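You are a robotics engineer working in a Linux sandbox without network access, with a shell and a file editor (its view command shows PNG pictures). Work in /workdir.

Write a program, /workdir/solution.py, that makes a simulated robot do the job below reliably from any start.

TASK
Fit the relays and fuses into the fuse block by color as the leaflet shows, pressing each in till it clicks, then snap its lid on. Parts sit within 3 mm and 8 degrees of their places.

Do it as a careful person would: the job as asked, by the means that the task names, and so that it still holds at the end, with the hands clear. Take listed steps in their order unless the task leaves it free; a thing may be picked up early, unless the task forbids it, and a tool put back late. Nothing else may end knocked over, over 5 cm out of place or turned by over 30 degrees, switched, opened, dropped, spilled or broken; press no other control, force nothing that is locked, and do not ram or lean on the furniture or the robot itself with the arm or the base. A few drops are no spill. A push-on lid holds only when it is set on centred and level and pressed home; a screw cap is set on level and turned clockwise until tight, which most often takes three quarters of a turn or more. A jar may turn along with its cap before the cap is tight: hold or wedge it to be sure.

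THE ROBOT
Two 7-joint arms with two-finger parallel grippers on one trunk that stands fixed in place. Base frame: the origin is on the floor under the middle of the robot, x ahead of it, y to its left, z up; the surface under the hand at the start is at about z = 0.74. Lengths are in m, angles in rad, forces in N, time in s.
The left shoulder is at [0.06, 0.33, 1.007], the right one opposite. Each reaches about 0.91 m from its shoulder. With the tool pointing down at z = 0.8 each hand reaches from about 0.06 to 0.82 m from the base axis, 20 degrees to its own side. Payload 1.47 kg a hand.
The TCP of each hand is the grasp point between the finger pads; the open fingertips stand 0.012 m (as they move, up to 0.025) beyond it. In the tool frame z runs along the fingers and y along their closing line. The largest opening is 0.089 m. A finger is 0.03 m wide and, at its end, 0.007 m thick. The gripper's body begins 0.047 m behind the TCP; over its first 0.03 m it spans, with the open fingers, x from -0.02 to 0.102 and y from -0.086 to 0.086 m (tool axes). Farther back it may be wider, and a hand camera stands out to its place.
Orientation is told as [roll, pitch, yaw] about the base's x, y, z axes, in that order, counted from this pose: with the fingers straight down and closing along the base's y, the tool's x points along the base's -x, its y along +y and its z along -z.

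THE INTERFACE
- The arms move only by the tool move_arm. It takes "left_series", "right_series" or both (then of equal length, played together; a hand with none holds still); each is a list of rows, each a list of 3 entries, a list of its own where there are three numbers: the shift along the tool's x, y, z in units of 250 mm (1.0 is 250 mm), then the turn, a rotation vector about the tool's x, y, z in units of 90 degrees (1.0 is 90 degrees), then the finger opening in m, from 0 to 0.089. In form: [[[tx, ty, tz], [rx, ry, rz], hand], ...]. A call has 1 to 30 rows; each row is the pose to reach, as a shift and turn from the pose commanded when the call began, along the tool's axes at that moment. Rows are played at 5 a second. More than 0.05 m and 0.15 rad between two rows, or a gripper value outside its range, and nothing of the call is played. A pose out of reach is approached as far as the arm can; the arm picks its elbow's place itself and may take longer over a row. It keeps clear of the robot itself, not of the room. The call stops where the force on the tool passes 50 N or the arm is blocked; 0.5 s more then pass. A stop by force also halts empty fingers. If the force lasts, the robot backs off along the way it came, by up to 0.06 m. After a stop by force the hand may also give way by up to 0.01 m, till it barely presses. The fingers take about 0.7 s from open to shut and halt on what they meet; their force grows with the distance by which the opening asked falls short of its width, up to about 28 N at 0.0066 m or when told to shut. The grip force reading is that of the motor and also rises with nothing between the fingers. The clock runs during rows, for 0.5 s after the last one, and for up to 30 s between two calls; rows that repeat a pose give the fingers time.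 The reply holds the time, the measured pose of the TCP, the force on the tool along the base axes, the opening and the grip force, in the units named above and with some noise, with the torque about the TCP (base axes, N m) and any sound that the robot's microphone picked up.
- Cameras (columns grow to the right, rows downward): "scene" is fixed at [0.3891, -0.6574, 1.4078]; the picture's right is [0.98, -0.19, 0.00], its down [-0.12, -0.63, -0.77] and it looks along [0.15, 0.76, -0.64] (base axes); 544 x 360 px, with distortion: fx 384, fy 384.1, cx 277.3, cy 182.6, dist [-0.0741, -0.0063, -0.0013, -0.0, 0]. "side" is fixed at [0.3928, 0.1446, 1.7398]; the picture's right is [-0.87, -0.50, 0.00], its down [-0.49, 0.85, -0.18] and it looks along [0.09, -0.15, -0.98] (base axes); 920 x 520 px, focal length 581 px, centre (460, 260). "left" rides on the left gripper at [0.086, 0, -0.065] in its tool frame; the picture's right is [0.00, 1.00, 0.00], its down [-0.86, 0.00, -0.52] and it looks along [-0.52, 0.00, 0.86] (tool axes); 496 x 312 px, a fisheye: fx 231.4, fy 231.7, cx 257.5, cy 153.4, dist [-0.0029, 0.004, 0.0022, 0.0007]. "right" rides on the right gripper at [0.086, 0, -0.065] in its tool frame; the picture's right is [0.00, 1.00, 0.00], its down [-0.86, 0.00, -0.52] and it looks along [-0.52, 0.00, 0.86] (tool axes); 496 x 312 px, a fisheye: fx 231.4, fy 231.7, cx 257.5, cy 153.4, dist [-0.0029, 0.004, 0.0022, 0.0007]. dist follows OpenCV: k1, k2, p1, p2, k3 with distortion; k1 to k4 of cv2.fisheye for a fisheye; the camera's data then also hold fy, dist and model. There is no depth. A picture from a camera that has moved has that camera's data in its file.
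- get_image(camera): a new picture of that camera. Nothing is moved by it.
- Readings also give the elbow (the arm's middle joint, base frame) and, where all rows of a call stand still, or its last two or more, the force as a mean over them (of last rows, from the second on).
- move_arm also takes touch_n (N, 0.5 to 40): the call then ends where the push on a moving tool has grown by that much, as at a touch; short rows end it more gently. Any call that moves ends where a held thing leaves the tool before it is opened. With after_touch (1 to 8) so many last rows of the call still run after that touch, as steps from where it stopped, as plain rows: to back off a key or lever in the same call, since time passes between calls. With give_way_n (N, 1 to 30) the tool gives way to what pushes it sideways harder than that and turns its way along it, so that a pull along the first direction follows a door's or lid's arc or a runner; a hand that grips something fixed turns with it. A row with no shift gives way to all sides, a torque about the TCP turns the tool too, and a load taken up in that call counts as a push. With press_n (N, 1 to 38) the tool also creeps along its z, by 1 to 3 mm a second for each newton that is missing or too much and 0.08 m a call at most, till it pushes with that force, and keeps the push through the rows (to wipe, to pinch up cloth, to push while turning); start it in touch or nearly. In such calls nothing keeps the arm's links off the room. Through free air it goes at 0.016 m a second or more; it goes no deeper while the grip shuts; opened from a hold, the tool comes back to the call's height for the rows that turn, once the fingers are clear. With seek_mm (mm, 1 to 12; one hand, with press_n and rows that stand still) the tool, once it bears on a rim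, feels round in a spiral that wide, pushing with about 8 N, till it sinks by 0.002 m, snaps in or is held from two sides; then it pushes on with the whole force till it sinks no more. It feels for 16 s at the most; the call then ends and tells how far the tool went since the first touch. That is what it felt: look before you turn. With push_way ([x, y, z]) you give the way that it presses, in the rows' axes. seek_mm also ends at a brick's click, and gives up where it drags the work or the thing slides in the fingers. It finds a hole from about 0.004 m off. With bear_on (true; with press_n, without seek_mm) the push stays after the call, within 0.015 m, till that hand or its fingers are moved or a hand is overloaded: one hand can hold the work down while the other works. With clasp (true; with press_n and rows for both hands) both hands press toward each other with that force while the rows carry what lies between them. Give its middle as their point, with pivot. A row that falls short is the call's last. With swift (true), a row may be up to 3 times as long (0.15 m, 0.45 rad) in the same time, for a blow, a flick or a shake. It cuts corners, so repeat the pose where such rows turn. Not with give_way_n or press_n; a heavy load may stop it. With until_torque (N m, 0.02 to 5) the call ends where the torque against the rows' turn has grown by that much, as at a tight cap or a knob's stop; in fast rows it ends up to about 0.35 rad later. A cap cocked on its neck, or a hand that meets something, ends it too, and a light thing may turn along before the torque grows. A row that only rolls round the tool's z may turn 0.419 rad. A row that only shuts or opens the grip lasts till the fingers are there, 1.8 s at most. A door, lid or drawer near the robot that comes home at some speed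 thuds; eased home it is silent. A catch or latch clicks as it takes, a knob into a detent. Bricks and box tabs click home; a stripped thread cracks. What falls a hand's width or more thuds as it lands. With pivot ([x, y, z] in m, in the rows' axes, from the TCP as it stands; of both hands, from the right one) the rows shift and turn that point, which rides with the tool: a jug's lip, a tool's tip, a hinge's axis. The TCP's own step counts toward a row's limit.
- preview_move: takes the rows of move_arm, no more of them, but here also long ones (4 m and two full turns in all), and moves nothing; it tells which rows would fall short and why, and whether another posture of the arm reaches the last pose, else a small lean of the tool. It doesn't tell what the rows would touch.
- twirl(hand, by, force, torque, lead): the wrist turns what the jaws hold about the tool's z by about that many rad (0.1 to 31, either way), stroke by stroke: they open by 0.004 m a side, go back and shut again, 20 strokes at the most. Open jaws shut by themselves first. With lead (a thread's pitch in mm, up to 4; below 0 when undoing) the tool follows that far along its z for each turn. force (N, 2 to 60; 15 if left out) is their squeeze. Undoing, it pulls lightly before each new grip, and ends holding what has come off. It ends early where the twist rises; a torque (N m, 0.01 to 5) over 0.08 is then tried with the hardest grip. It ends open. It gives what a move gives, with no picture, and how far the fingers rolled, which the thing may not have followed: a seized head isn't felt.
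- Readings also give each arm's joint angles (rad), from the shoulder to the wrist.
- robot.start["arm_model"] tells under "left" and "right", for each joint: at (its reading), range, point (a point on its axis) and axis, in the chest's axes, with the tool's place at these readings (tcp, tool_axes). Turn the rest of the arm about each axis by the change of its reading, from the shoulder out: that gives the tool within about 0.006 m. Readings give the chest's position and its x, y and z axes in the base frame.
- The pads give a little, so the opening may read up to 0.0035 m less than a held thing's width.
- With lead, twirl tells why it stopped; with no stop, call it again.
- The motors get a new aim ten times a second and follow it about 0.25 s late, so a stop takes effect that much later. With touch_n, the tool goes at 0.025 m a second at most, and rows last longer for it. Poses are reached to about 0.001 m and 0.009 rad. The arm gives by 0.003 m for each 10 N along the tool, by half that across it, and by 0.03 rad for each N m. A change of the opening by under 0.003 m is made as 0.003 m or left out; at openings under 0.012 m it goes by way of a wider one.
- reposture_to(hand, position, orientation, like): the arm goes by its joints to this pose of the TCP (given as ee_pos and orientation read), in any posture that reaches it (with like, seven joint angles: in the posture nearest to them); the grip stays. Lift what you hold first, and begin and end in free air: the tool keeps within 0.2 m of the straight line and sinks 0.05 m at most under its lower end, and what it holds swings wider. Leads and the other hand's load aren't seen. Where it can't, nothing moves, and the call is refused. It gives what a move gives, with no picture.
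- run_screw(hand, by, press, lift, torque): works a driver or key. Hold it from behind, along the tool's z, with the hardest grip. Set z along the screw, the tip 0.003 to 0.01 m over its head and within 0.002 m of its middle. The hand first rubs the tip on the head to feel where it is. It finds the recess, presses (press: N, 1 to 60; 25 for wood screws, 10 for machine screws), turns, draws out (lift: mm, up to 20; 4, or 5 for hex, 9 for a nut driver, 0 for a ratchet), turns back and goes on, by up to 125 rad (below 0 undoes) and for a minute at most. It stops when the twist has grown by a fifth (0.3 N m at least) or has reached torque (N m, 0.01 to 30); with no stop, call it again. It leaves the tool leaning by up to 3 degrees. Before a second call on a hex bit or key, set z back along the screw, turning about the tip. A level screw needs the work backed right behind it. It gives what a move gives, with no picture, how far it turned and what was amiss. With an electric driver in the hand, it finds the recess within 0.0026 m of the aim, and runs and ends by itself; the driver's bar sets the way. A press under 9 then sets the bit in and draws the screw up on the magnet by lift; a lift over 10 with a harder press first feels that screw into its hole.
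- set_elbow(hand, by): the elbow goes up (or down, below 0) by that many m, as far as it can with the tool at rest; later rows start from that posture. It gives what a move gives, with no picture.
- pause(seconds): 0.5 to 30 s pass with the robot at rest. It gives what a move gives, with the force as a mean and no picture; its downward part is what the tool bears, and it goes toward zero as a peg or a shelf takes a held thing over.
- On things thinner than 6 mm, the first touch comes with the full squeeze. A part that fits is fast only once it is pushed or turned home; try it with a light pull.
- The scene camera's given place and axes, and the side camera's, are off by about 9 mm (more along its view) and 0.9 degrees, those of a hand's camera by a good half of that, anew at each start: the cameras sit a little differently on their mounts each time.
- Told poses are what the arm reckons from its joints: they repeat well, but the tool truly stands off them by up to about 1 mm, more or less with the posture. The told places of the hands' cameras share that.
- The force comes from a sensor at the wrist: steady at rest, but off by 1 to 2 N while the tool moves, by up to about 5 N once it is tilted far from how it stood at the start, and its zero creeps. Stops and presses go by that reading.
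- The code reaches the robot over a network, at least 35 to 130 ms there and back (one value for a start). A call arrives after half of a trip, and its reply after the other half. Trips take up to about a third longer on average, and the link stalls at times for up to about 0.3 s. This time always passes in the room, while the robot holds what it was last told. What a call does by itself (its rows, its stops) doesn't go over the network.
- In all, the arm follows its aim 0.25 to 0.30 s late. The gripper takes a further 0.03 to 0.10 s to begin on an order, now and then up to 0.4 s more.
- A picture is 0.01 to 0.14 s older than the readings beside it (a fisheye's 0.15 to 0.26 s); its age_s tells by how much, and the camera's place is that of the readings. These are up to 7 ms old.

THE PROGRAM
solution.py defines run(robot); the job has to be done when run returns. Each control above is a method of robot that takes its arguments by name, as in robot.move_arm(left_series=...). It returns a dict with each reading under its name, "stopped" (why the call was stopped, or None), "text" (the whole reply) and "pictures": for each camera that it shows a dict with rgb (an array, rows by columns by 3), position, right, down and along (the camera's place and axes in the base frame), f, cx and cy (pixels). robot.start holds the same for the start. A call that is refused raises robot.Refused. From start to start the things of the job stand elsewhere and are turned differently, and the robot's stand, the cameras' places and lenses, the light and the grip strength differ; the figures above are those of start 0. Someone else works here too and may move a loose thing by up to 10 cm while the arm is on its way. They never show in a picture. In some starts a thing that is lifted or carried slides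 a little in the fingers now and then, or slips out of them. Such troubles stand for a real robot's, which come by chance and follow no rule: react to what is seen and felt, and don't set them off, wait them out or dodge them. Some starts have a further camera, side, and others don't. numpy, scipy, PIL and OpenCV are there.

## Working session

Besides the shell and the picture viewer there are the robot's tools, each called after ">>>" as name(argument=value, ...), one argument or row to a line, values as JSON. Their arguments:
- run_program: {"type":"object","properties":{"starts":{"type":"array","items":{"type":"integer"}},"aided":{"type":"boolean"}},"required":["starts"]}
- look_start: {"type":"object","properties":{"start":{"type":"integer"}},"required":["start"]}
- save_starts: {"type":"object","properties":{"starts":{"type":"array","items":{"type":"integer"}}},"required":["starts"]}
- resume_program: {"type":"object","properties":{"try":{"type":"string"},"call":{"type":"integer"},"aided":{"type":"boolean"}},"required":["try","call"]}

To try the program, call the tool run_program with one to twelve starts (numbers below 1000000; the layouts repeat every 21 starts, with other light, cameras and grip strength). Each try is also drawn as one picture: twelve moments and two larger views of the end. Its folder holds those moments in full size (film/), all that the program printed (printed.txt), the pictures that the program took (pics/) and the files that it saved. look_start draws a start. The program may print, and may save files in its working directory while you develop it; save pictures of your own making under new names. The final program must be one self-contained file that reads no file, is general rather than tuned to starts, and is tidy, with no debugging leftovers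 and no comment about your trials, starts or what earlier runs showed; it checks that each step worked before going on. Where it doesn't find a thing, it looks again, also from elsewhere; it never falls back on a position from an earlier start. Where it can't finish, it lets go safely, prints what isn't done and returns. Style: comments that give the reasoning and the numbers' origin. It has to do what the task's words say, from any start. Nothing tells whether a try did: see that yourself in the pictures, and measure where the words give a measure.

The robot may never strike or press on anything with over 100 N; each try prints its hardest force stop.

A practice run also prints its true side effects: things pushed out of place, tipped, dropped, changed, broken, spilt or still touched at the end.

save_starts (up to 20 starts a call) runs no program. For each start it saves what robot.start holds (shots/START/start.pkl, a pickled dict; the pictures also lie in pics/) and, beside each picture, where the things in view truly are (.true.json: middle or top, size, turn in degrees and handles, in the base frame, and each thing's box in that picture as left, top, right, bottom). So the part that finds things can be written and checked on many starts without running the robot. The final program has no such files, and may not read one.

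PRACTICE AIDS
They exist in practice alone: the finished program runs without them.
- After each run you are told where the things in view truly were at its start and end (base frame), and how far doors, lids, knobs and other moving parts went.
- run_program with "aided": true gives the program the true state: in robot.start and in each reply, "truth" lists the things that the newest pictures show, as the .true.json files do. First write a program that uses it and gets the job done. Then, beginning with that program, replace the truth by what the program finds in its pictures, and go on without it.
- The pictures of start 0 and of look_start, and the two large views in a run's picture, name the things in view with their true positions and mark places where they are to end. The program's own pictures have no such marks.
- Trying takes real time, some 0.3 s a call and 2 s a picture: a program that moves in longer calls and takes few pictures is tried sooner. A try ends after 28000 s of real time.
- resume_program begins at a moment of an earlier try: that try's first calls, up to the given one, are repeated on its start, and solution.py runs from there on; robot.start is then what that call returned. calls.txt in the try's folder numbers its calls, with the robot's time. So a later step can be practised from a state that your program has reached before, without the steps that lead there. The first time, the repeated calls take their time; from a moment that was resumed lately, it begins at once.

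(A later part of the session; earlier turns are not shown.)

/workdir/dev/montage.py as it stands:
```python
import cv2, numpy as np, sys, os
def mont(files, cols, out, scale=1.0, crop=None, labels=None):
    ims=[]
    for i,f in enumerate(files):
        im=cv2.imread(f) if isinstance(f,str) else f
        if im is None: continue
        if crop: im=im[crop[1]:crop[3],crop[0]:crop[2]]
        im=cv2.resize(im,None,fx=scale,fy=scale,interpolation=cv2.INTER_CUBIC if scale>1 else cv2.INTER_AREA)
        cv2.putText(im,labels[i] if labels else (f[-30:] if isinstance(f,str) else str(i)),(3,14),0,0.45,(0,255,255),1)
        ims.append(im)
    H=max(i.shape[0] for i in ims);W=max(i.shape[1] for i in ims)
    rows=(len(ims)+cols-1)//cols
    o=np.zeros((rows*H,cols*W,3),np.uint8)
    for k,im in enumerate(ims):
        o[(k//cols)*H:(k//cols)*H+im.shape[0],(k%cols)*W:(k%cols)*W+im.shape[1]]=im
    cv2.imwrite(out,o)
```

View /workdir/view/a.png

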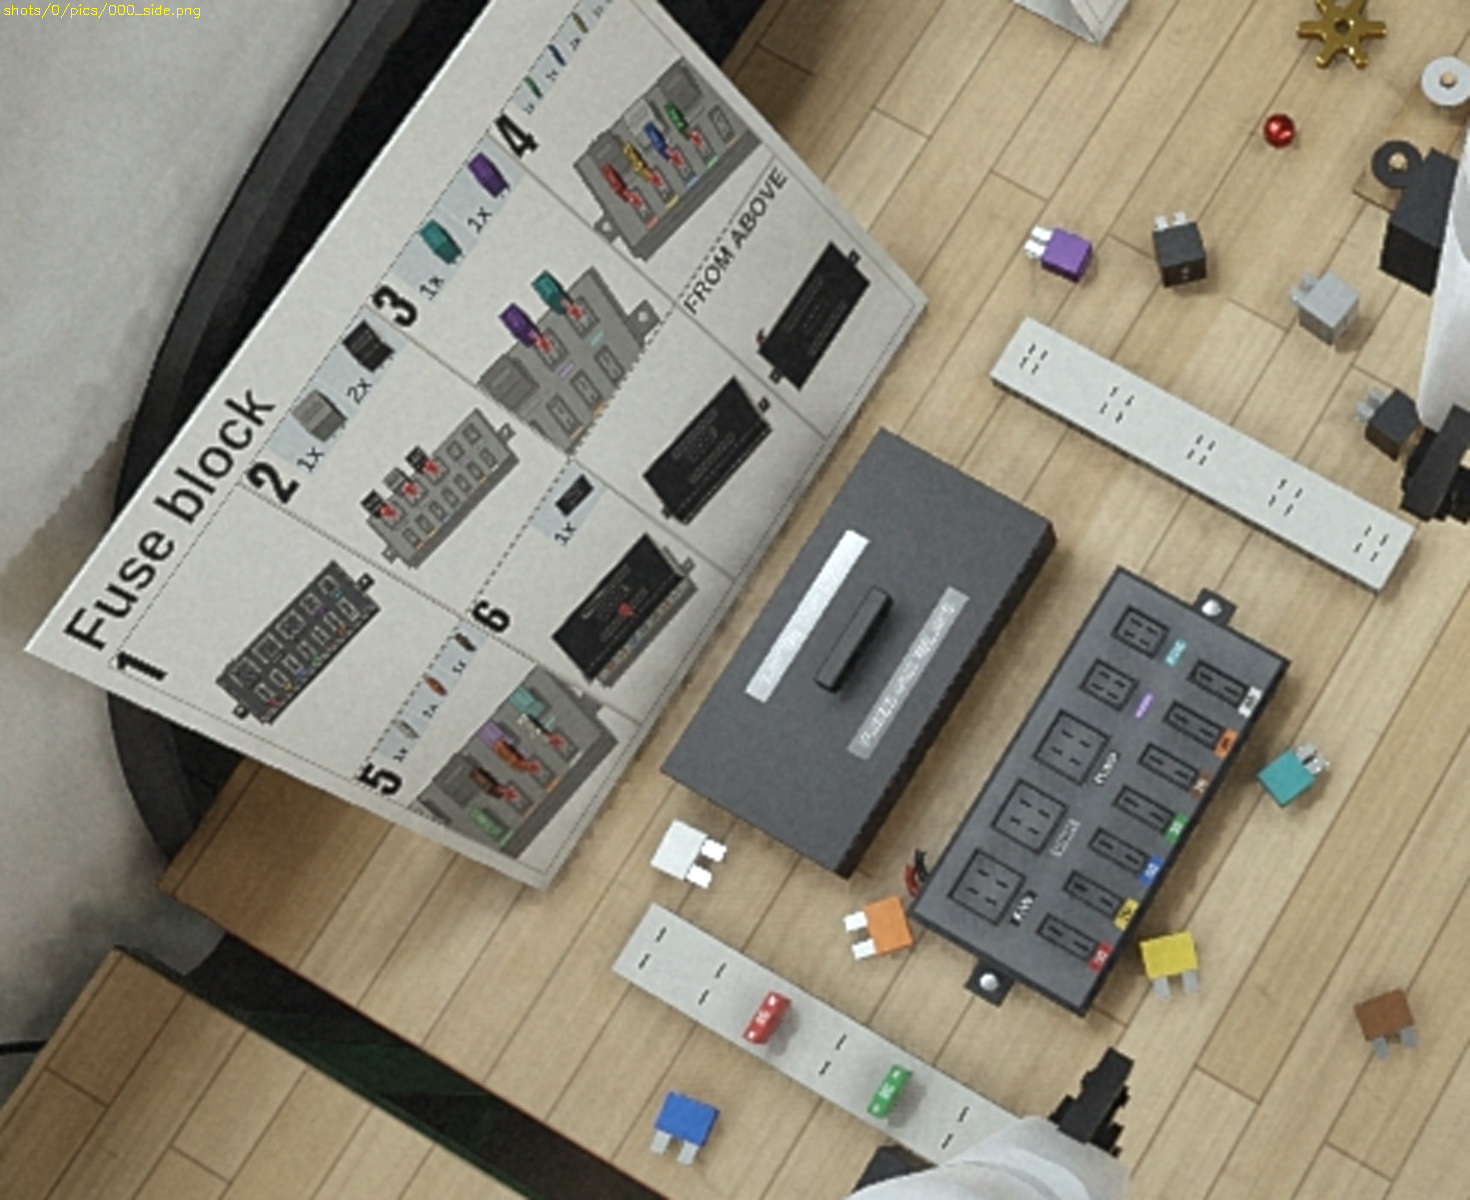

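View /workdir/view/b.png

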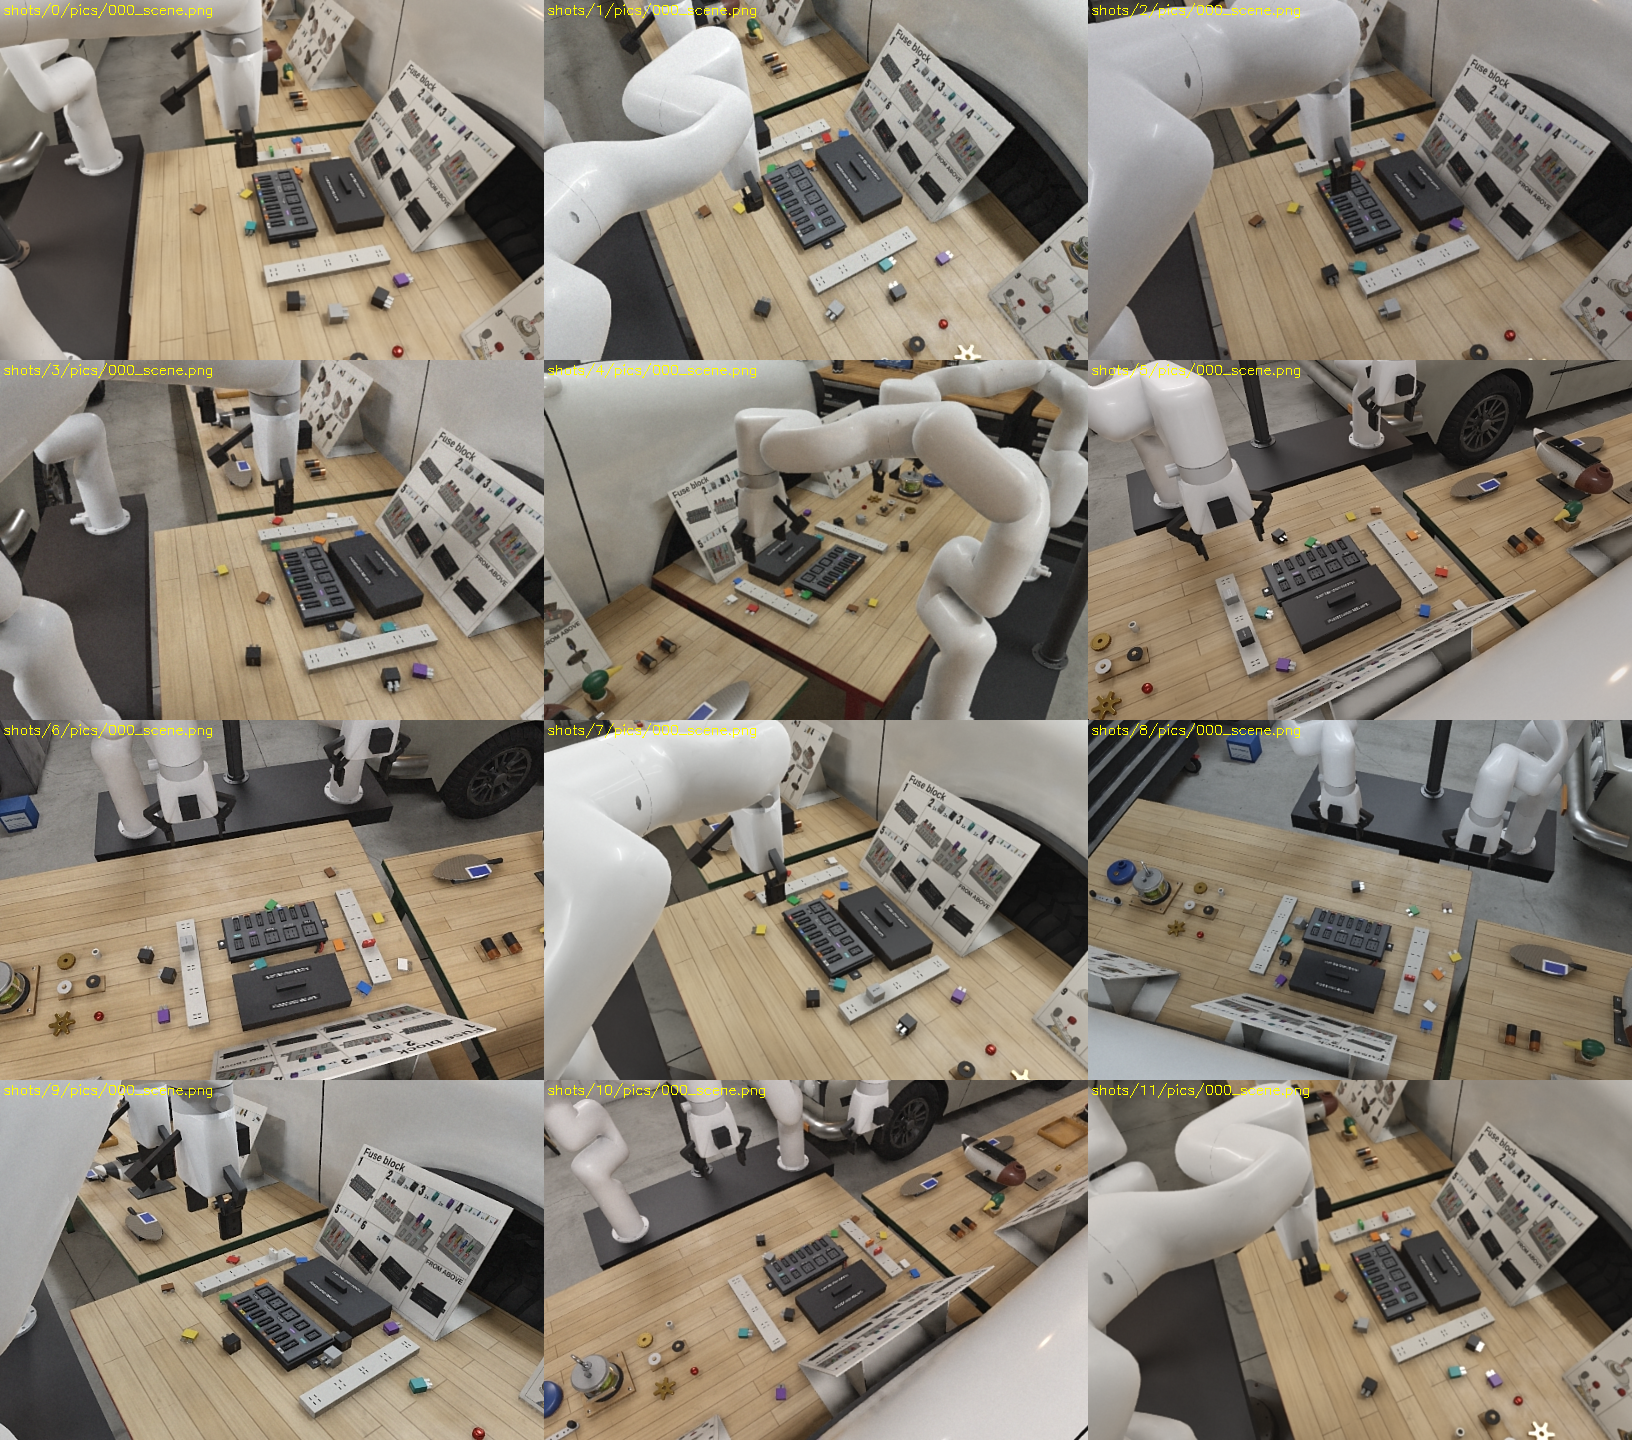

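```bash
cd /workdir; cat > dev/cam.py <<'E'
import numpy as np, cv2, pickle, json, glob
def project(p, X):
    X=np.asarray(X,float); d=X-np.asarray(p['position'])
    x=d@np.asarray(p['right']); y=d@np.asarray(p['down']); z=d@np.asarray(p['along'])
    fy=p.get('fy',p['f']); m=p.get('model'); 
    if m=='fisheye':
        r=np.hypot(x,y)+1e-12; th=np.arctan2(r,z); k=p['dist']; t2=th*th
        s=th*(1+t2*(k[0]+t2*(k[1]+t2*(k[2]+t2*k[3]))))/r
        u,v=x*s,y*s
    else:
        u,v=x/z,y/z
        if m=='radial':
            k1,k2,p1,p2,k3=p['dist']; r2=u*u+v*v; s=1+r2*(k1+r2*(k2+r2*k3))
            u,v=u*s+2*p1*u*v+p2*(r2+2*u*u), v*s+p1*(r2+2*v*v)+2*p2*u*v
    return np.stack([u*p['f']+p['cx'],v*fy+p['cy']],-1)
def ortho(p,x0,x1,y0,y1,z,res):
    xs=np.arange(x1,x0,-res); ys=np.arange(y1,y0,-res)
    X,Y=np.meshgrid(xs,ys,indexing='ij')
    uv=project(p,np.stack([X,Y,np.full_like(X,z)],-1)).astype(np.float32)
    return cv2.remap(p['rgb'],uv[...,0],uv[...,1],cv2.INTER_CUBIC)
def load(s): return pickle.load(open(f'/workdir/shots/{s}/start.pkl','rb'))
def truth(s):
    th={}
    for f in glob.glob(f'/workdir/shots/{s}/pics/*.true.json'):
        for t in json.load(open(f))['things']: th[(t['name'],tuple(t['centre']))]=t
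    return list(th.values())
E
python3 -c "
import sys; sys.path.insert(0,'dev')
from montage import *
from cam import *
for k in range(2):
  ims=[];lab=[]
  for s in range(k*12,k*12+12):
    d=load(s)
    c='side' if 'side' in d['pictures'] else 'right'
    ims.append(ortho(d['pictures'][c],0.25,0.9,-0.42,0.42,0.745,0.0014)[...,::-1].copy()); lab.append(str(s))
  mont(ims,3,'view/o%d.png'%k,1,labels=lab)
for s in range(40):
  d=load(s); print(s,list(d['pictures']),[ (c,p['rgb'].shape[:2],round(p['f'])) for c,p in d['pictures'].items()], d['chest position'])
"
```

```text
0 ['scene', 'right', 'left', 'side'] [('scene', (360, 544), 384), ('right', (312, 496), 231), ('left', (312, 496), 231), ('side', (520, 920), 581)] [-0.0001, -0.0002, 1.0071]
1 ['scene', 'right', 'left', 'side'] [('scene', (360, 544), 432), ('right', (312, 496), 231), ('left', (312, 496), 231), ('side', (520, 920), 638)] [0.0001, -0.0001, 1.0069]
2 ['scene', 'right', 'left', 'side'] [('scene', (360, 544), 432), ('right', (312, 496), 231), ('left', (312, 496), 231), ('side', (520, 920), 629)] [-0.0, 0.0001, 1.0071]
3 ['scene', 'right', 'left', 'side'] [('scene', (360, 544), 429), ('right', (312, 496), 231), ('left', (312, 496), 231), ('side', (520, 920), 686)] [-0.0001, -0.0001, 1.0071]
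4 ['scene', 'right', 'left', 'side'] [('scene', (360, 544), 456), ('right', (312, 496), 231), ('left', (312, 496), 231), ('side', (520, 920), 693)] [-0.0001, 0.0001, 1.0071]
5 ['scene', 'right', 'left', 'side'] [('scene', (360, 544), 381), ('right', (312, 496), 231), ('left', (312, 496), 231), ('side', (520, 920), 515)] [0.0, -0.0, 1.0069]
6 ['scene', 'right', 'left', 'side'] [('scene', (360, 544), 390), ('right', (312, 496), 231), ('left', (312, 496), 231), ('side', (520, 920), 499)] [0.0002, 0.0001, 1.0069]
7 ['scene', 'right', 'left', 'side'] [('scene', (360, 544), 418), ('right', (312, 496), 231), ('left', (312, 496), 231), ('side', (520, 920), 550)] [0.0001, 0.0001, 1.007]
8 ['scene', 'right', 'left', 'side'] [('scene', (360, 544), 456), ('right', (312, 496), 231), ('left', (312, 496), 231), ('side', (520, 920), 524)] [-0.0001, -0.0001, 1.0069]
9 ['scene', 'right', 'left', 'side'] [('scene', (360, 544), 456), ('right', (312, 496), 231), ('left', (312, 496), 231), ('side', (520, 920), 552)] [0.0001, -0.0001, 1.007]
10 ['scene', 'right', 'left', 'side'] [('scene', (360, 544), 339), ('right', (312, 496), 231), ('left', (312, 496), 231), ('side', (520, 920), 511)] [0.0001, -0.0, 1.0069]
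11 ['scene', 'right', 'left', 'side'] [('scene', (360, 544), 391), ('right', (312, 496), 231), ('left', (312, 496), 231), ('side', (520, 920), 650)] [-0.0003, -0.0001, 1.007]
12 ['scene', 'right', 'left', 'side'] [('scene', (360, 544), 456), ('right', (312, 496), 231), ('left', (312, 496), 231), ('side', (520, 920), 714)] [0.0, -0.0001, 1.0071]
13 ['scene', 'right', 'left', 'side'] [('scene', (360, 544), 447), ('right', (312, 496), 231), ('left', (312, 496), 231), ('side', (520, 920), 603)] [0.0001, 0.0001, 1.0071]
14 ['scene', 'right', 'left', 'side'] [('scene', (360, 544), 456), ('right', (312, 496), 231), ('left', (312, 496), 231), ('side', (520, 920), 524)] [0.0, 0.0, 1.007]
15 ['scene', 'right', 'left', 'side'] [('scene', (360, 544), 456), ('right', (312, 496), 231), ('left', (312, 496), 231), ('side', (520, 920), 714)] [0.0, 0.0, 1.0068]
16 ['scene', 'right', 'left', 'side'] [('scene', (360, 544), 456), ('right', (312, 496), 231), ('left', (312, 496), 231), ('side', (520, 920), 714)] [-0.0, 0.0001, 1.007]
17 ['scene', 'right', 'left', 'side'] [('scene', (360, 544), 418), ('right', (312, 496), 231), ('left', (312, 496), 231), ('side', (520, 920), 714)] [0.0002, -0.0001, 1.0068]
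18 ['scene', 'right', 'left', 'side'] [('scene', (360, 544), 435), ('right', (312, 496), 231), ('left', (312, 496), 231), ('side', (520, 920), 714)] [-0.0, 0.0001, 1.0069]
19 ['scene', 'right', 'left', 'side'] [('scene', (360, 544), 428), ('right', (312, 496), 231), ('left', (312, 496), 231), ('side', (520, 920), 448)] [0.0001, 0.0, 1.007]
20 ['scene', 'right', 'left', 'side'] [('scene', (360, 544), 392), ('right', (312, 496), 231), ('left', (312, 496), 231), ('side', (520, 920), 617)] [0.0, -0.0002, 1.0071]
21 ['scene', 'right', 'left', 'side'] [('scene', (360, 544), 367), ('right', (312, 496), 231), ('left', (312, 496), 231), ('side', (520, 920), 609)] [0.0001, 0.0, 1.0069]
22 ['scene', 'right', 'left', 'side'] [('scene', (360, 544), 338), ('right', (312, 496), 231), ('left', (312, 496), 231), ('side', (520, 920), 695)] [-0.0001, -0.0001, 1.007]
23 ['scene', 'right', 'left', 'side'] [('scene', (360, 544), 425), ('right', (312, 496), 231), ('left', (312, 496), 231), ('side', (520, 920), 531)] [0.0001, -0.0001, 1.007]
24 ['scene', 'right', 'left', 'side'] [('scene', (360, 544), 447), ('right', (312, 496), 231), ('left', (312, 496), 231), ('side', (520, 920), 539)] [-0.0001, -0.0001, 1.007]
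25 ['scene', 'right', 'left', 'side'] [('scene', (360, 544), 414), ('right', (312, 496), 231), ('left', (312, 496), 231), ('side', (520, 920), 714)] [-0.0, 0.0, 1.007]
26 ['scene', 'right', 'left', 'side'] [('scene', (360, 544), 439), ('right', (312, 496), 231), ('left', (312, 496), 231), ('side', (520, 920), 582)] [-0.0001, 0.0, 1.007]
27 ['scene', 'right', 'left', 'side'] [('scene', (360, 544), 456), ('right', (312, 496), 231), ('left', (312, 496), 231), ('side', (520, 920), 556)] [0.0, -0.0, 1.0069]
28 ['scene', 'right', 'left', 'side'] [('scene', (360, 544), 421), ('right', (312, 496), 231), ('left', (312, 496), 231), ('side', (520, 920), 714)] [0.0, -0.0001, 1.007]
29 ['scene', 'right', 'left', 'side'] [('scene', (360, 544), 433), ('right', (312, 496), 231), ('left', (312, 496), 231), ('side', (520, 920), 469)] [-0.0, -0.0002, 1.0069]
30 ['scene', 'right', 'left', 'side'] [('scene', (360, 544), 442), ('right', (312, 496), 231), ('left', (312, 496), 231), ('side', (520, 920), 522)] [0.0001, -0.0, 1.007]
31 ['scene', 'right', 'left', 'side'] [('scene', (360, 544), 456), ('right', (312, 496), 231), ('left', (312, 496), 231), ('side', (520, 920), 667)] [0.0, -0.0, 1.007]
32 ['scene', 'right', 'left', 'side'] [('scene', (360, 544), 410), ('right', (312, 496), 231), ('left', (312, 496), 231), ('side', (520, 920), 611)] [-0.0, 0.0002, 1.007]
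33 ['scene', 'right', 'left', 'side'] [('scene', (360, 544), 423), ('right', (312, 496), 231), ('left', (312, 496), 231), ('side', (520, 920), 384)] [0.0001, 0.0001, 1.007]
34 ['scene', 'right', 'left', 'side'] [('scene', (360, 544), 456), ('right', (312, 496), 231), ('left', (312, 496), 231), ('side', (520, 920), 595)] [-0.0002, 0.0, 1.0071]
35 ['scene', 'right', 'left', 'side'] [('scene', (360, 544), 428), ('right', (312, 496), 231), ('left', (312, 496), 231), ('side', (520, 920), 525)] [0.0001, 0.0002, 1.007]
36 ['scene', 'right', 'left', 'side'] [('scene', (360, 544), 381), ('right', (312, 496), 231), ('left', (312, 496), 231), ('side', (520, 920), 638)] [-0.0001, -0.0, 1.0071]
37 ['scene', 'right', 'left', 'side'] [('scene', (360, 544), 433), ('right', (312, 496), 231), ('left', (312, 496), 231), ('side', (520, 920), 456)] [-0.0001, 0.0001, 1.0069]
38 ['scene', 'right', 'left', 'side'] [('scene', (360, 544), 425), ('right', (312, 496), 231), ('left', (312, 496), 231), ('side', (520, 920), 473)] [0.0001, -0.0, 1.007]
39 ['scene', 'right', 'left', 'side'] [('scene', (360, 544), 434), ('right', (312, 496), 231), ('left', (312, 496), 231), ('side', (520, 920), 600)] [-0.0, -0.0, 1.007]
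```

View /workdir/view/o0.png

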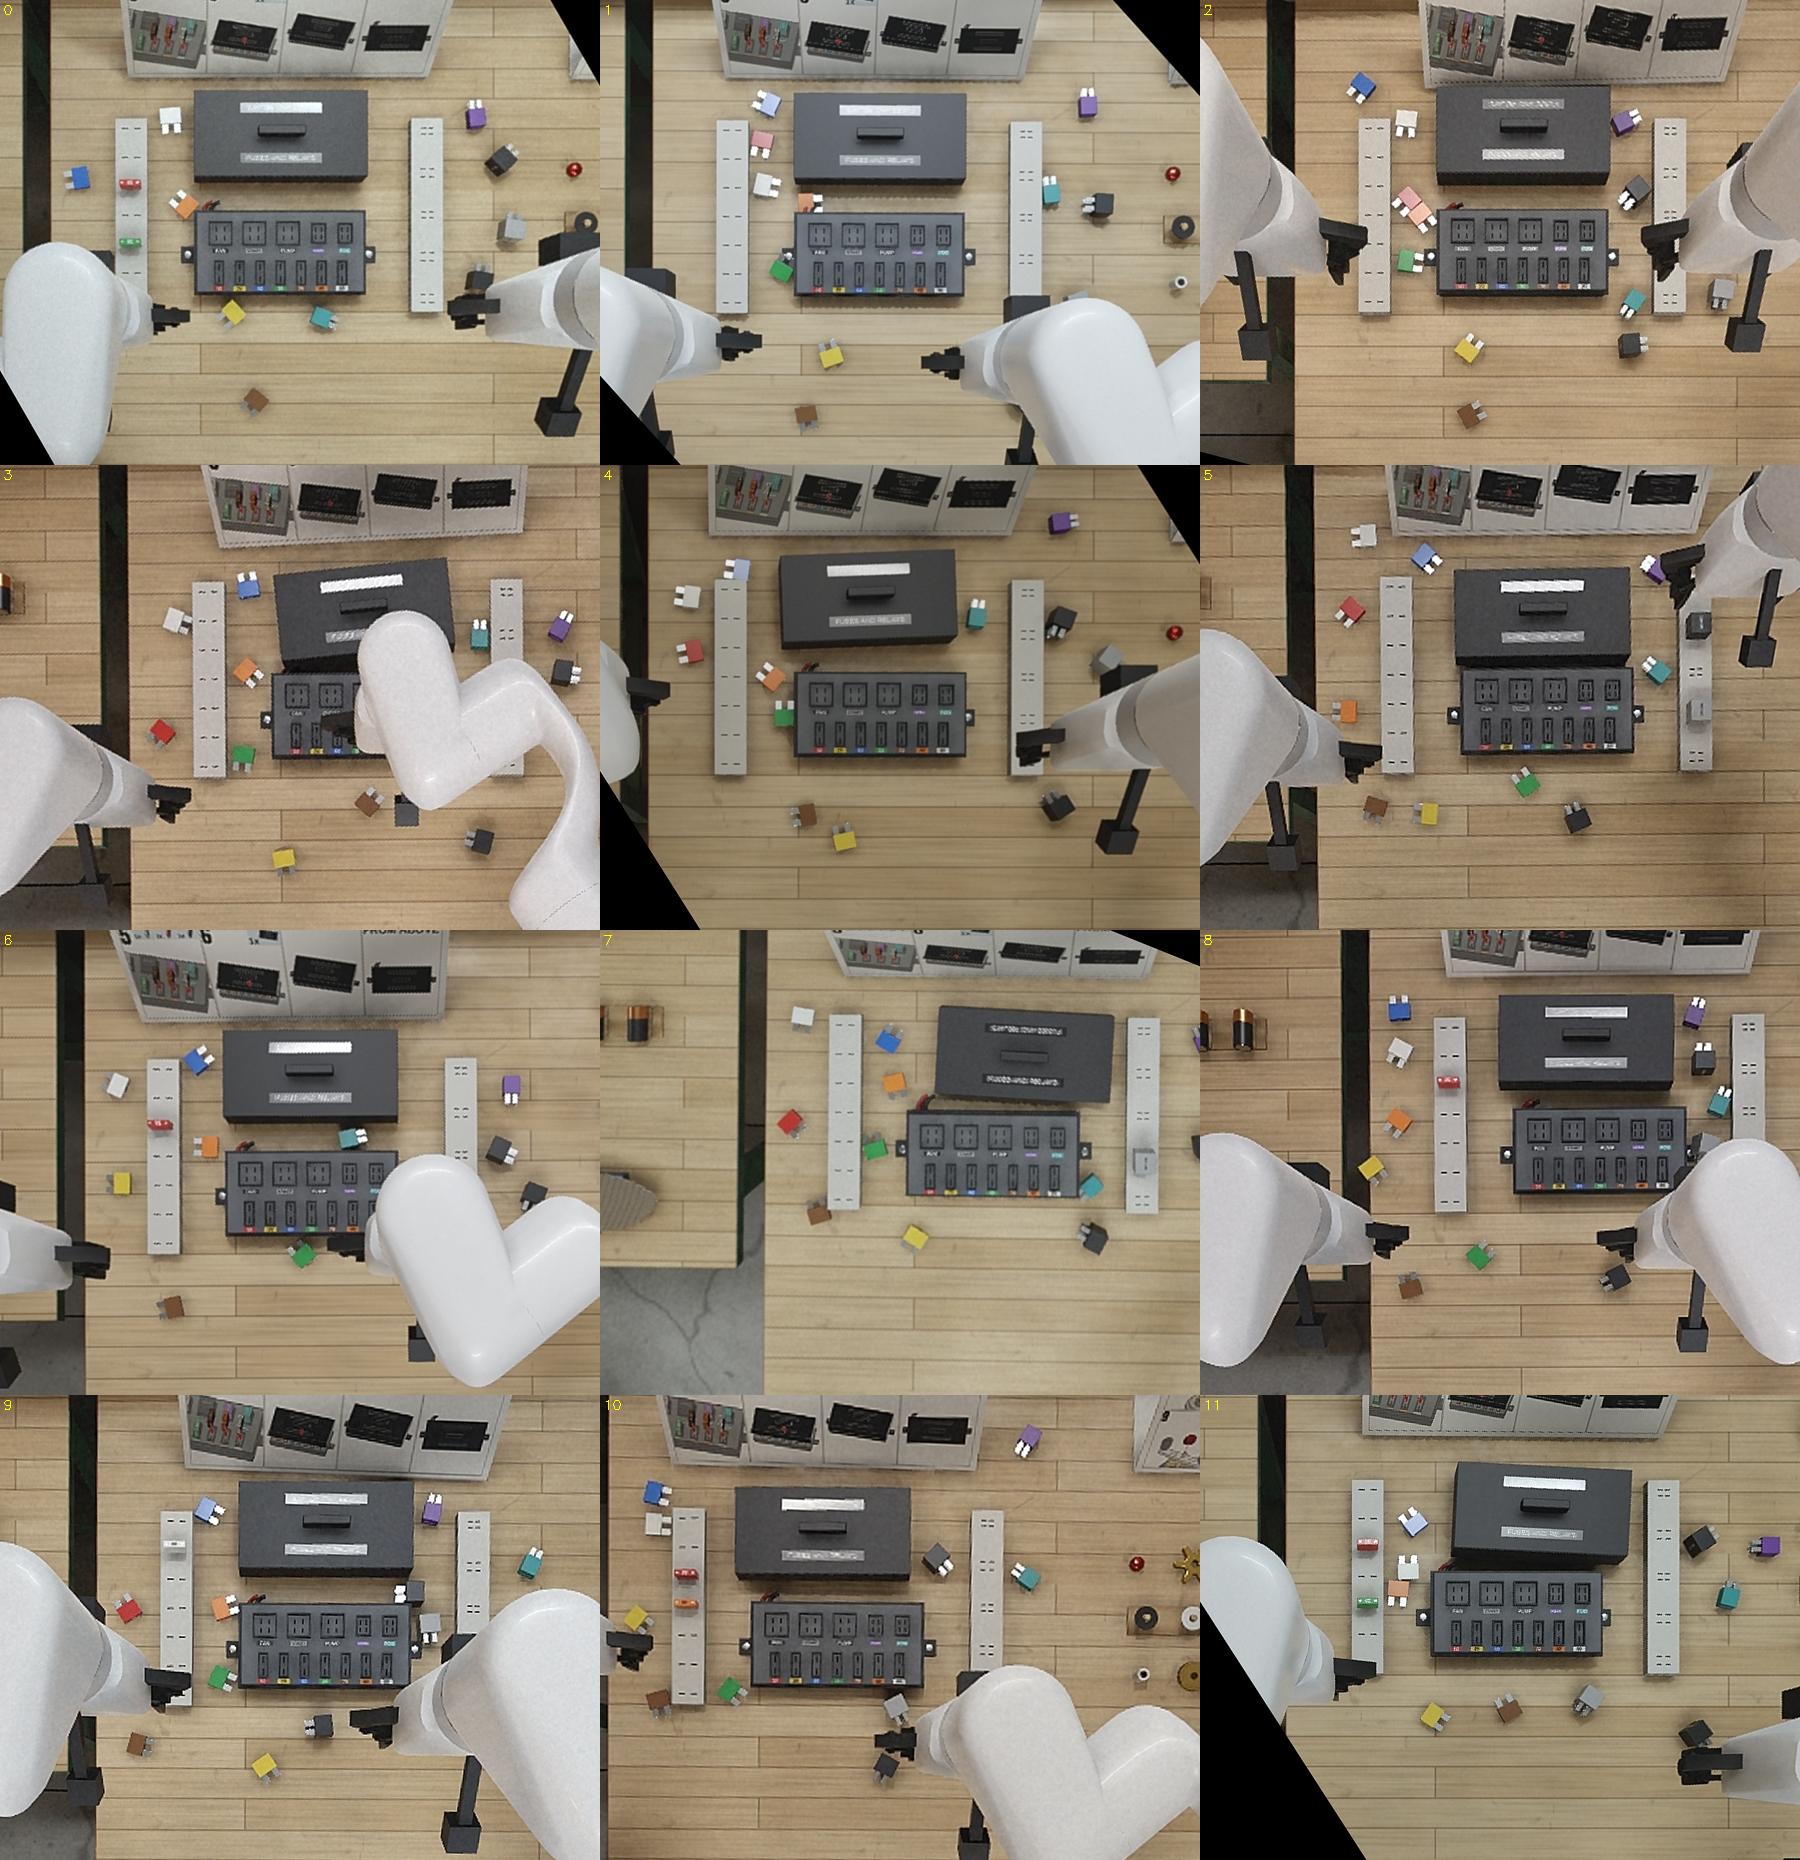

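View /workdir/view/o1.png

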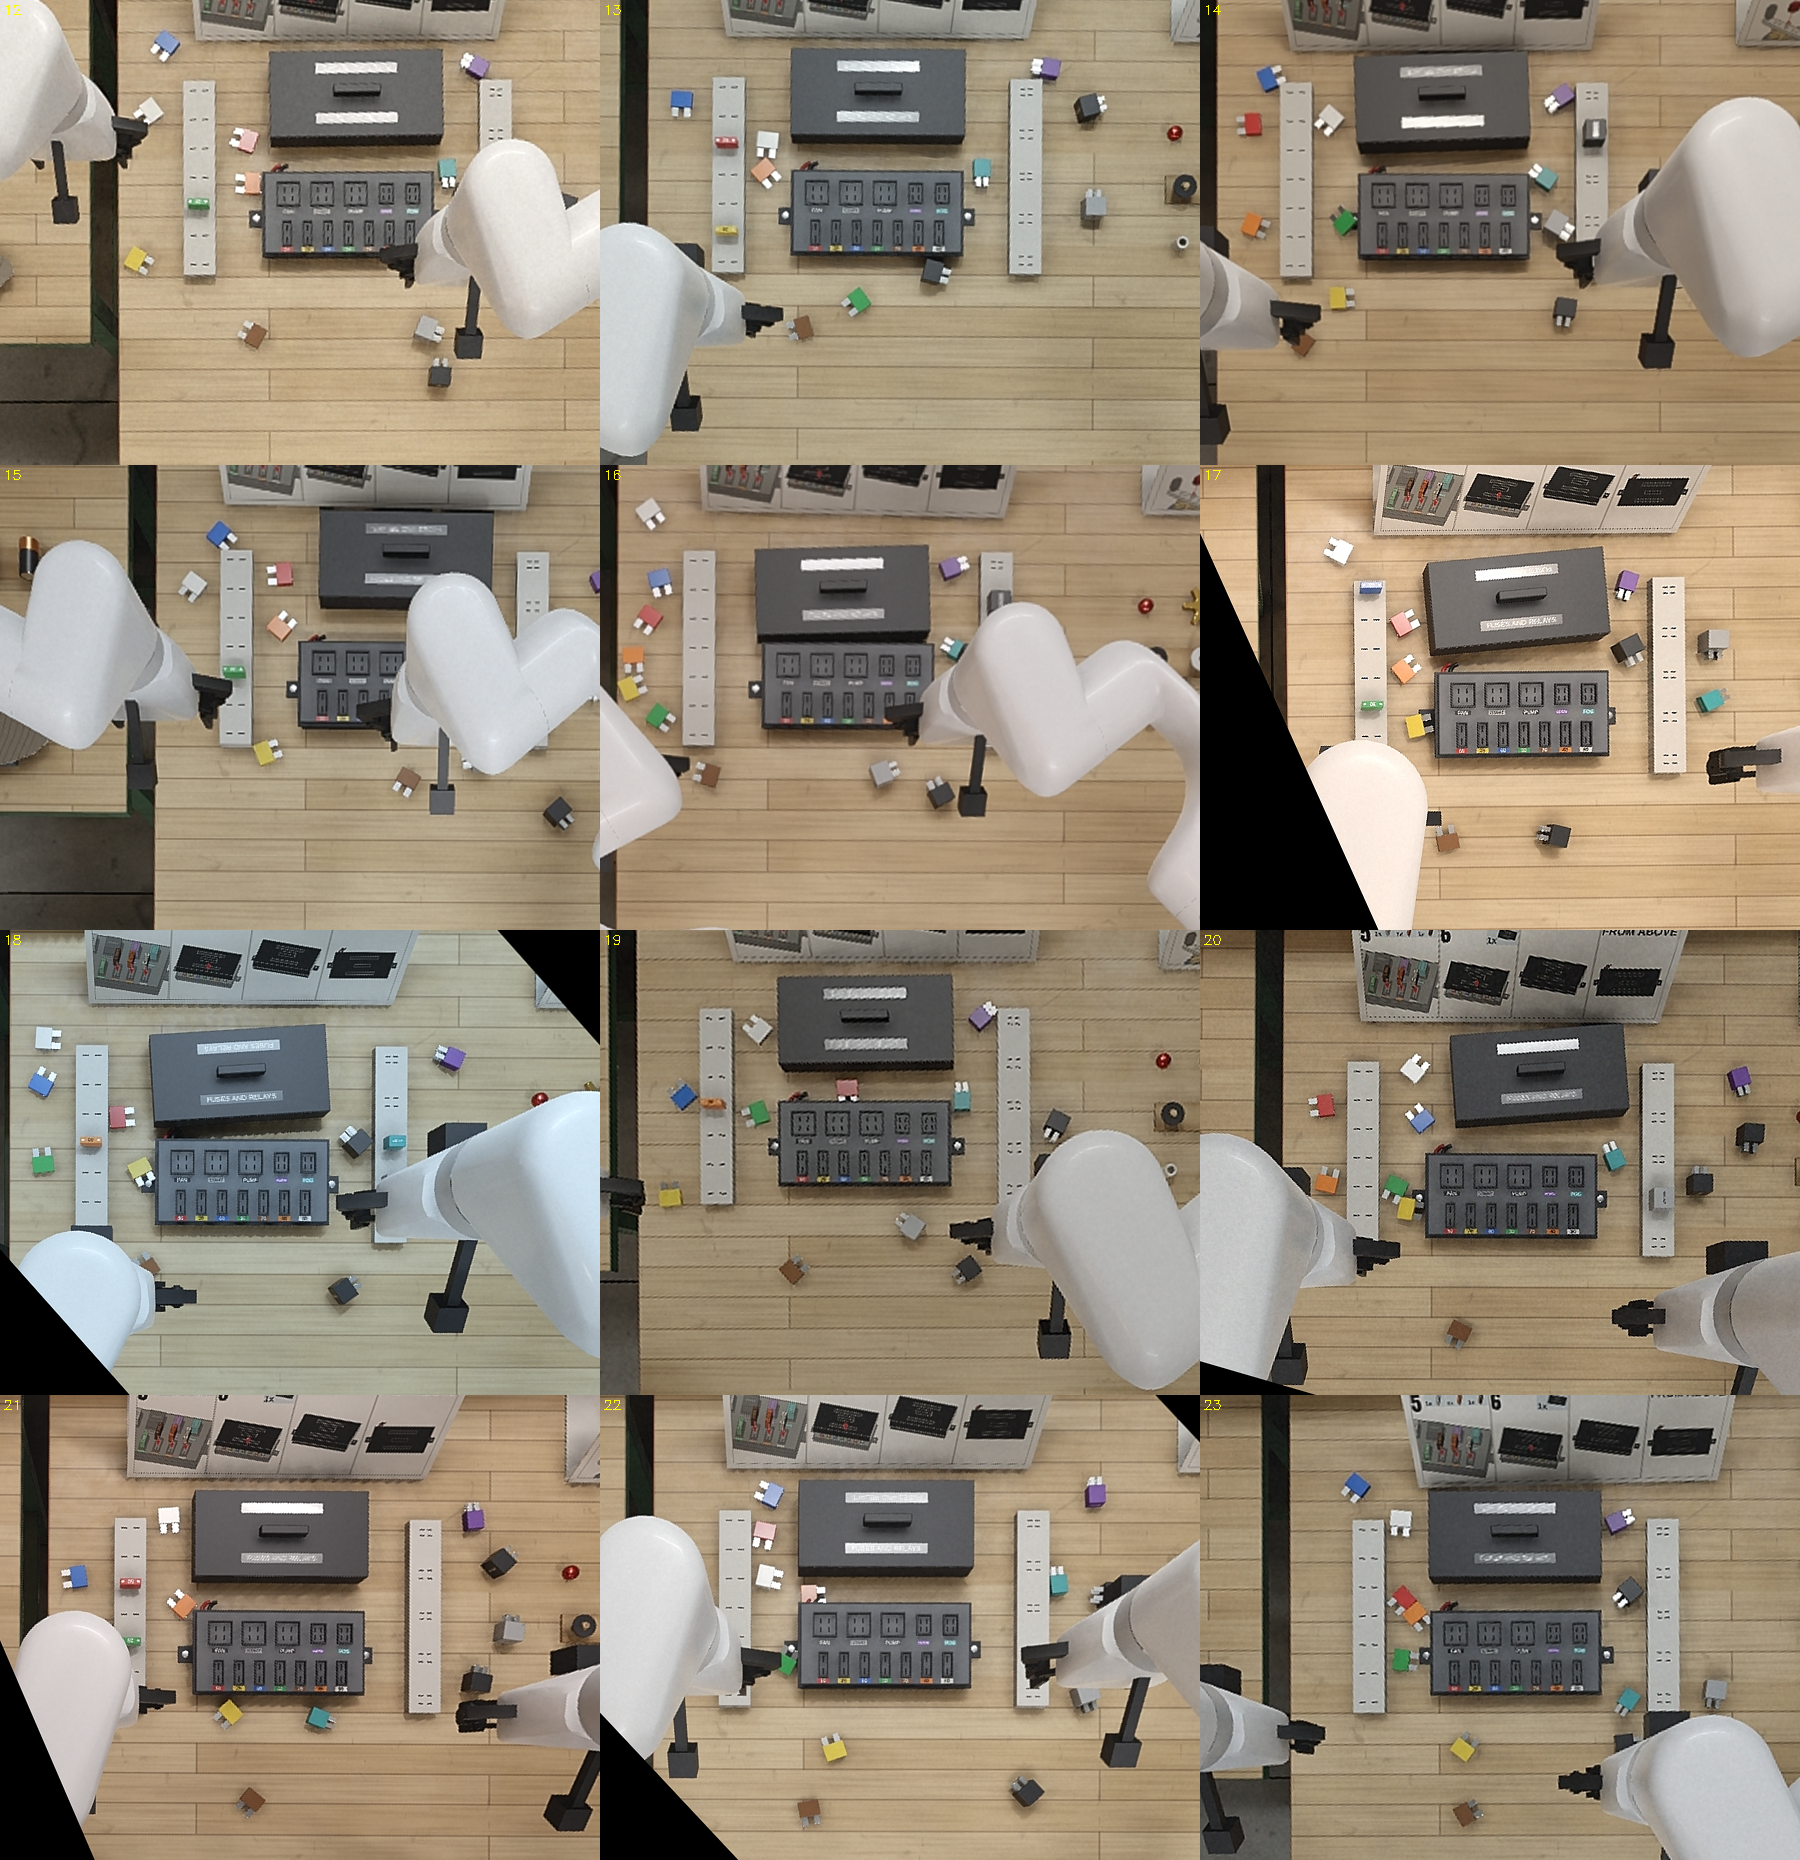

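```bash
cd /workdir; cat > dev/base.py <<'E'
import numpy as np, pickle, time
from scipy.spatial.transform import Rotation as Rot
R0=np.diag([-1.,1,-1])
def rpy(r=0,p=0,y=0): return Rot.from_euler('xyz',[r,p,y],degrees=True).as_matrix()@R0
class Bot:
    def __init__(s,robot):
        s.r=robot; s.last=robot.start; s.grip={h:min(0.089,robot.start[h+'_finger_gap']) for h in('left','right')}; s.shots=[]
    def pose(s,h):
        return np.array(s.last[h+'_ee_pos']), Rot.from_euler('xyz',s.last[h+'_orientation']).as_matrix()@R0
    def rows(s,h,p,R,g,n=None,step=0.03,astep=0.12):
        p0,Rc=s.pose(h); d=Rc.T@(np.array(p)-p0); w=Rot.from_matrix(Rc.T@R).as_rotvec()
        if n is None: n=max(1,int(np.ceil(max(np.linalg.norm(d)/step,np.linalg.norm(w)/astep))))
        return [[list(d*k/n/0.25),list(w*k/n/(np.pi/2)),g] for k in range(1,n+1)]
    def go(s,h,p=None,R=None,g=None,step=0.03,**kw):
        p0,Rc=s.pose(h)
        if p is None: p=p0
        if R is None: R=Rc
        if g is not None: s.grip[h]=g
        for _ in range(4):
            rows=s.rows(h,p,R,s.grip[h],step=step)
            s.last=s.r.move_arm(**{h+'_series':rows[:30]},**kw)
            if len(rows)<=30 or s.last['stopped']: break
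        q,Q=s.pose(h)
        print(h,'go',np.round(p,4),'err mm',np.round((q-p)*1e3,1),'deg %.2f'%np.degrees(Rot.from_matrix(Q.T@R).magnitude()),'t',s.last['t'],'F',s.last[h+'_wrist_force'],'gap',s.last[h+'_finger_gap'],s.last['stopped'])
        return s.last
    def shot(s,c,tag=''):
        r=s.r.get_image(camera=c); s.last=r
        s.shots.append(dict(tag=tag,cam=c,**{k:v for k,v in r.items()}))
        return r['pictures'][c]
    def save(s): pickle.dump(s.shots,open('shots.pkl','wb'))
E
cat dev/base.py > solution.py; cat >> solution.py <<'E'
def run(robot):
    b=Bot(robot)
    print([a for a in dir(robot) if not a.startswith('_')])
    r=b.go('right',[0.5,-0.05,0.95],rpy()); print(r['text']); print(r.keys(), r['pictures'].keys())
    b.go('left',[0.40,0.35,1.0],rpy())
    b.shot('right'); print(b.last['text'])
    b.go('right',[0.55,0.03,0.86],rpy()); b.shot('right')
    b.go('right',[0.55,0.03,0.81],rpy()); b.shot('right')
    b.go('right',[0.58,0.08,0.81],rpy()); b.shot('right')
    b.go('right',[0.58,-0.03,0.81],rpy()); b.shot('right')
    b.go('right',[0.68,0.03,0.95],rpy(0,-25,0)); b.shot('right')
    b.go('right',[0.74,0.12,0.93],rpy(0,-35,0)); b.shot('right')
    b.go('right',[0.74,-0.06,0.93],rpy(0,-35,0)); b.shot('right')
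    b.go('right',[0.6,-0.27,0.9],rpy());
    b.go('right',[0.61,-0.28,0.80],rpy()); b.shot('right')
    b.go('right',[0.70,-0.26,0.80],rpy()); b.shot('right')
    b.go('right',g=0.03); b.go('right'); b.shot('right')
    b.go('right',g=0.0); b.go('right'); b.shot('right')
    b.go('left',[0.6,0.23,0.81],rpy()); b.shot('left')
    b.go('left',[0.47,0.08,0.81],rpy()); b.shot('left')
    b.save()
E
```

```text
(no output)
```

>>> run_program(
  starts=[0],
  aided=true,
)

```text
start 0: the program crashed; ended at 4 s after 3 calls; force stops 0; side effects: none; picture: runs/003_start0/film.png
truly, at the start (base frame, m): red fuse middle [0.633, 0.235, 0.762], turned 0.0 degrees; yellow fuse middle [0.455, 0.097, 0.744], turned 133.0 degrees; blue fuse middle [0.647, 0.313, 0.744], turned 99.0 degrees; green fuse middle [0.553, 0.235, 0.762], turned 0.0 degrees; brown fuse middle [0.332, 0.065, 0.744], turned 141.0 degrees; orange fuse middle [0.611, 0.163, 0.744], turned 48.0 degrees; white fuse middle [0.728, 0.181, 0.744], turned -176.0 degrees; black relay middle [0.672, -0.282, 0.754], turned -45.0 degrees; grey relay middle [0.577, -0.293, 0.754], turned -8.0 degrees; black relay middle [0.506, -0.249, 0.754], turned -10.0 degrees; purple relay middle [0.735, -0.245, 0.748], turned 6.0 degrees; teal relay middle [0.449, -0.034, 0.748], turned -111.0 degrees; fuse block lid middle [0.7, 0.03, 0.767], turned -90.0 degrees; spacer sleeve middle [0.503, -0.39, 0.751], turned -90.0 degrees; carbon drag washer middle [0.58, -0.393, 0.761], turned -90.0 degrees; decoy wing middle [0.466, 0.6, 0.759], turned -180.0 degrees
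truly, at the end (base frame, m): red fuse middle [0.633, 0.235, 0.762], turned 0.0 degrees; yellow fuse middle [0.455, 0.097, 0.744], turned 133.0 degrees; blue fuse middle [0.647, 0.313, 0.744], turned 99.0 degrees; green fuse middle [0.553, 0.235, 0.762], turned 0.0 degrees; brown fuse middle [0.332, 0.065, 0.744], turned 141.0 degrees; orange fuse middle [0.611, 0.163, 0.744], turned 48.0 degrees; white fuse middle [0.728, 0.181, 0.744], turned -176.0 degrees; black relay middle [0.672, -0.282, 0.754], turned -45.0 degrees; grey relay middle [0.577, -0.293, 0.754], turned -8.0 degrees; black relay middle [0.506, -0.249, 0.754], turned -10.0 degrees; purple relay middle [0.735, -0.245, 0.748], turned 6.0 degrees; teal relay middle [0.449, -0.034, 0.748], turned -111.0 degrees; fuse block lid middle [0.7, 0.03, 0.767], turned -90.0 degrees; decoy wing middle [0.466, 0.6, 0.759], turned -180.0 degrees; spacer sleeve middle [0.503, -0.39, 0.751], turned -90.0 degrees; carbon drag washer middle [0.58, -0.393, 0.761], turned -90.0 degrees
['Refused', 'start']
right go [ 0.5  -0.05  0.95] err mm [ 0.6 -0.4 -0.3] deg 0.13 t 1.8 F [0.3, -0.5, 0.3] gap 0.0888 None
t: 1.8
left_ee_pos: [0.4337, 0.2373, 1.0002]
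left_orientation: [0.0, -0.002, 0.002]
left_wrist_force: [-0.1, 0.1, 0.2]
left_ft_torque: [-0.02, -0.02, 0.0]
left_finger_gap: 0.0888
left_grasp_force: 0.0
left_joint angles: [0.576, -0.321, -0.297, 2.257, -0.099, 1.192, -2.81]
left_elbow: [0.031, 0.367, 1.3011]
right_ee_pos: [0.5006, -0.0504, 0.9497]
right_orientation: [0.0, -0.001, -0.002]
right_wrist_force: [0.3, -0.5, 0.3]
right_ft_torque: [0.06, 0.04, 0.0]
right_finger_gap: 0.0888
right_grasp_force: 0.0
right_joint angles: [1.452, 0.314, -0.988, 1.855, 0.288, 1.124, -2.779]
right_elbow: [0.118, -0.2182, 1.277]
right joints allow a turn about the tool's z of: [6.283, -0.349]
chest position: [-0.0001, -0.0002, 1.0071]
chest axes: [[1.0, 0.0, 0.0], [0.0, 1.0, 0.0], [0.0, 0.0, 1.0]]
dict_keys(['stopped', 'text', 't', 'left_ee_pos', 'left_orientation', 'left_wrist_force', 'left_ft_torque', 'left_finger_gap', 'left_grasp_force', 'left_joint angles', 'left_elbow', 'right_ee_pos', 'right_orientation', 'right_wrist_force', 'right_ft_torque', 'right_finger_gap', 'right_grasp_force', 'right_joint angles', 'right_elbow', "right joints allow a turn about the tool's z of", 'chest position', 'chest axes', 'truth', 'pictures']) dict_keys([])
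left go [0.4  0.35 1.  ] err mm [ 0.1  0.  -0.4] deg 0.20 t 3.4 F [0.2, 0.3, 0.4] gap 0.0888 None
taken
Traceback (most recent call last):
  File "solution.py", line 37, in run
    b.go('right',[0.55,0.03,0.86],rpy()); b.shot('right')
    ~~~~^^^^^^^^^^^^^^^^^^^^^^^^^^^^^^^^
  File "solution.py", line 15, in go
    p0,Rc=s.pose(h)
          ~~~~~~^^^
  File "solution.py", line 9, in pose
    return np.array(s.last[h+'_ee_pos']), Rot.from_euler('xyz',s.last[h+'_orientation']).as_matrix()@R0
                    ~~~~~~^^^^^^^^^^^^^
KeyError: 'right_ee_pos'
```

```bash
cd /workdir; sed -i "s/r=s.r.get_image(camera=c); s.last=r/r=s.r.get_image(camera=c)/; s/s.shots.append(dict(tag=tag,cam=c,/s.shots.append(dict(tag=tag,cam=c,state={k:v for k,v in s.last.items() if k not in('pictures','text')},/" dev/base.py solution.py; sed -i "s/; print(r\['text'\]); print(r.keys(), r\['pictures'\].keys())//; s/b.shot('right'); print(b.last\['text'\])/b.shot('right'); print(b.shots[-1].keys())/" solution.py; cat runs/003_start0/calls.txt; ls runs/003_start0 runs/003_start0/*/
```

```text
1 1.8 s move_arm
2 3.4 s move_arm
3 3.5 s get_image
runs/003_start0:
calls.txt
film
film.png
pics
printed.txt
solution.py

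runs/003_start0/film/:
00_0s.png
01_0s.png
02_0s.png
03_0s.png
04_0s.png
05_0s.png
06_4s.png
07_4s.png
08_4s.png
09_4s.png
10_4s.png
11_4s.png

runs/003_start0/pics/:
000_left.json
000_left.png
000_right.json
000_right.png
000_scene.json
000_scene.png
000_side.json
000_side.png
003_right.json
003_right.png
```

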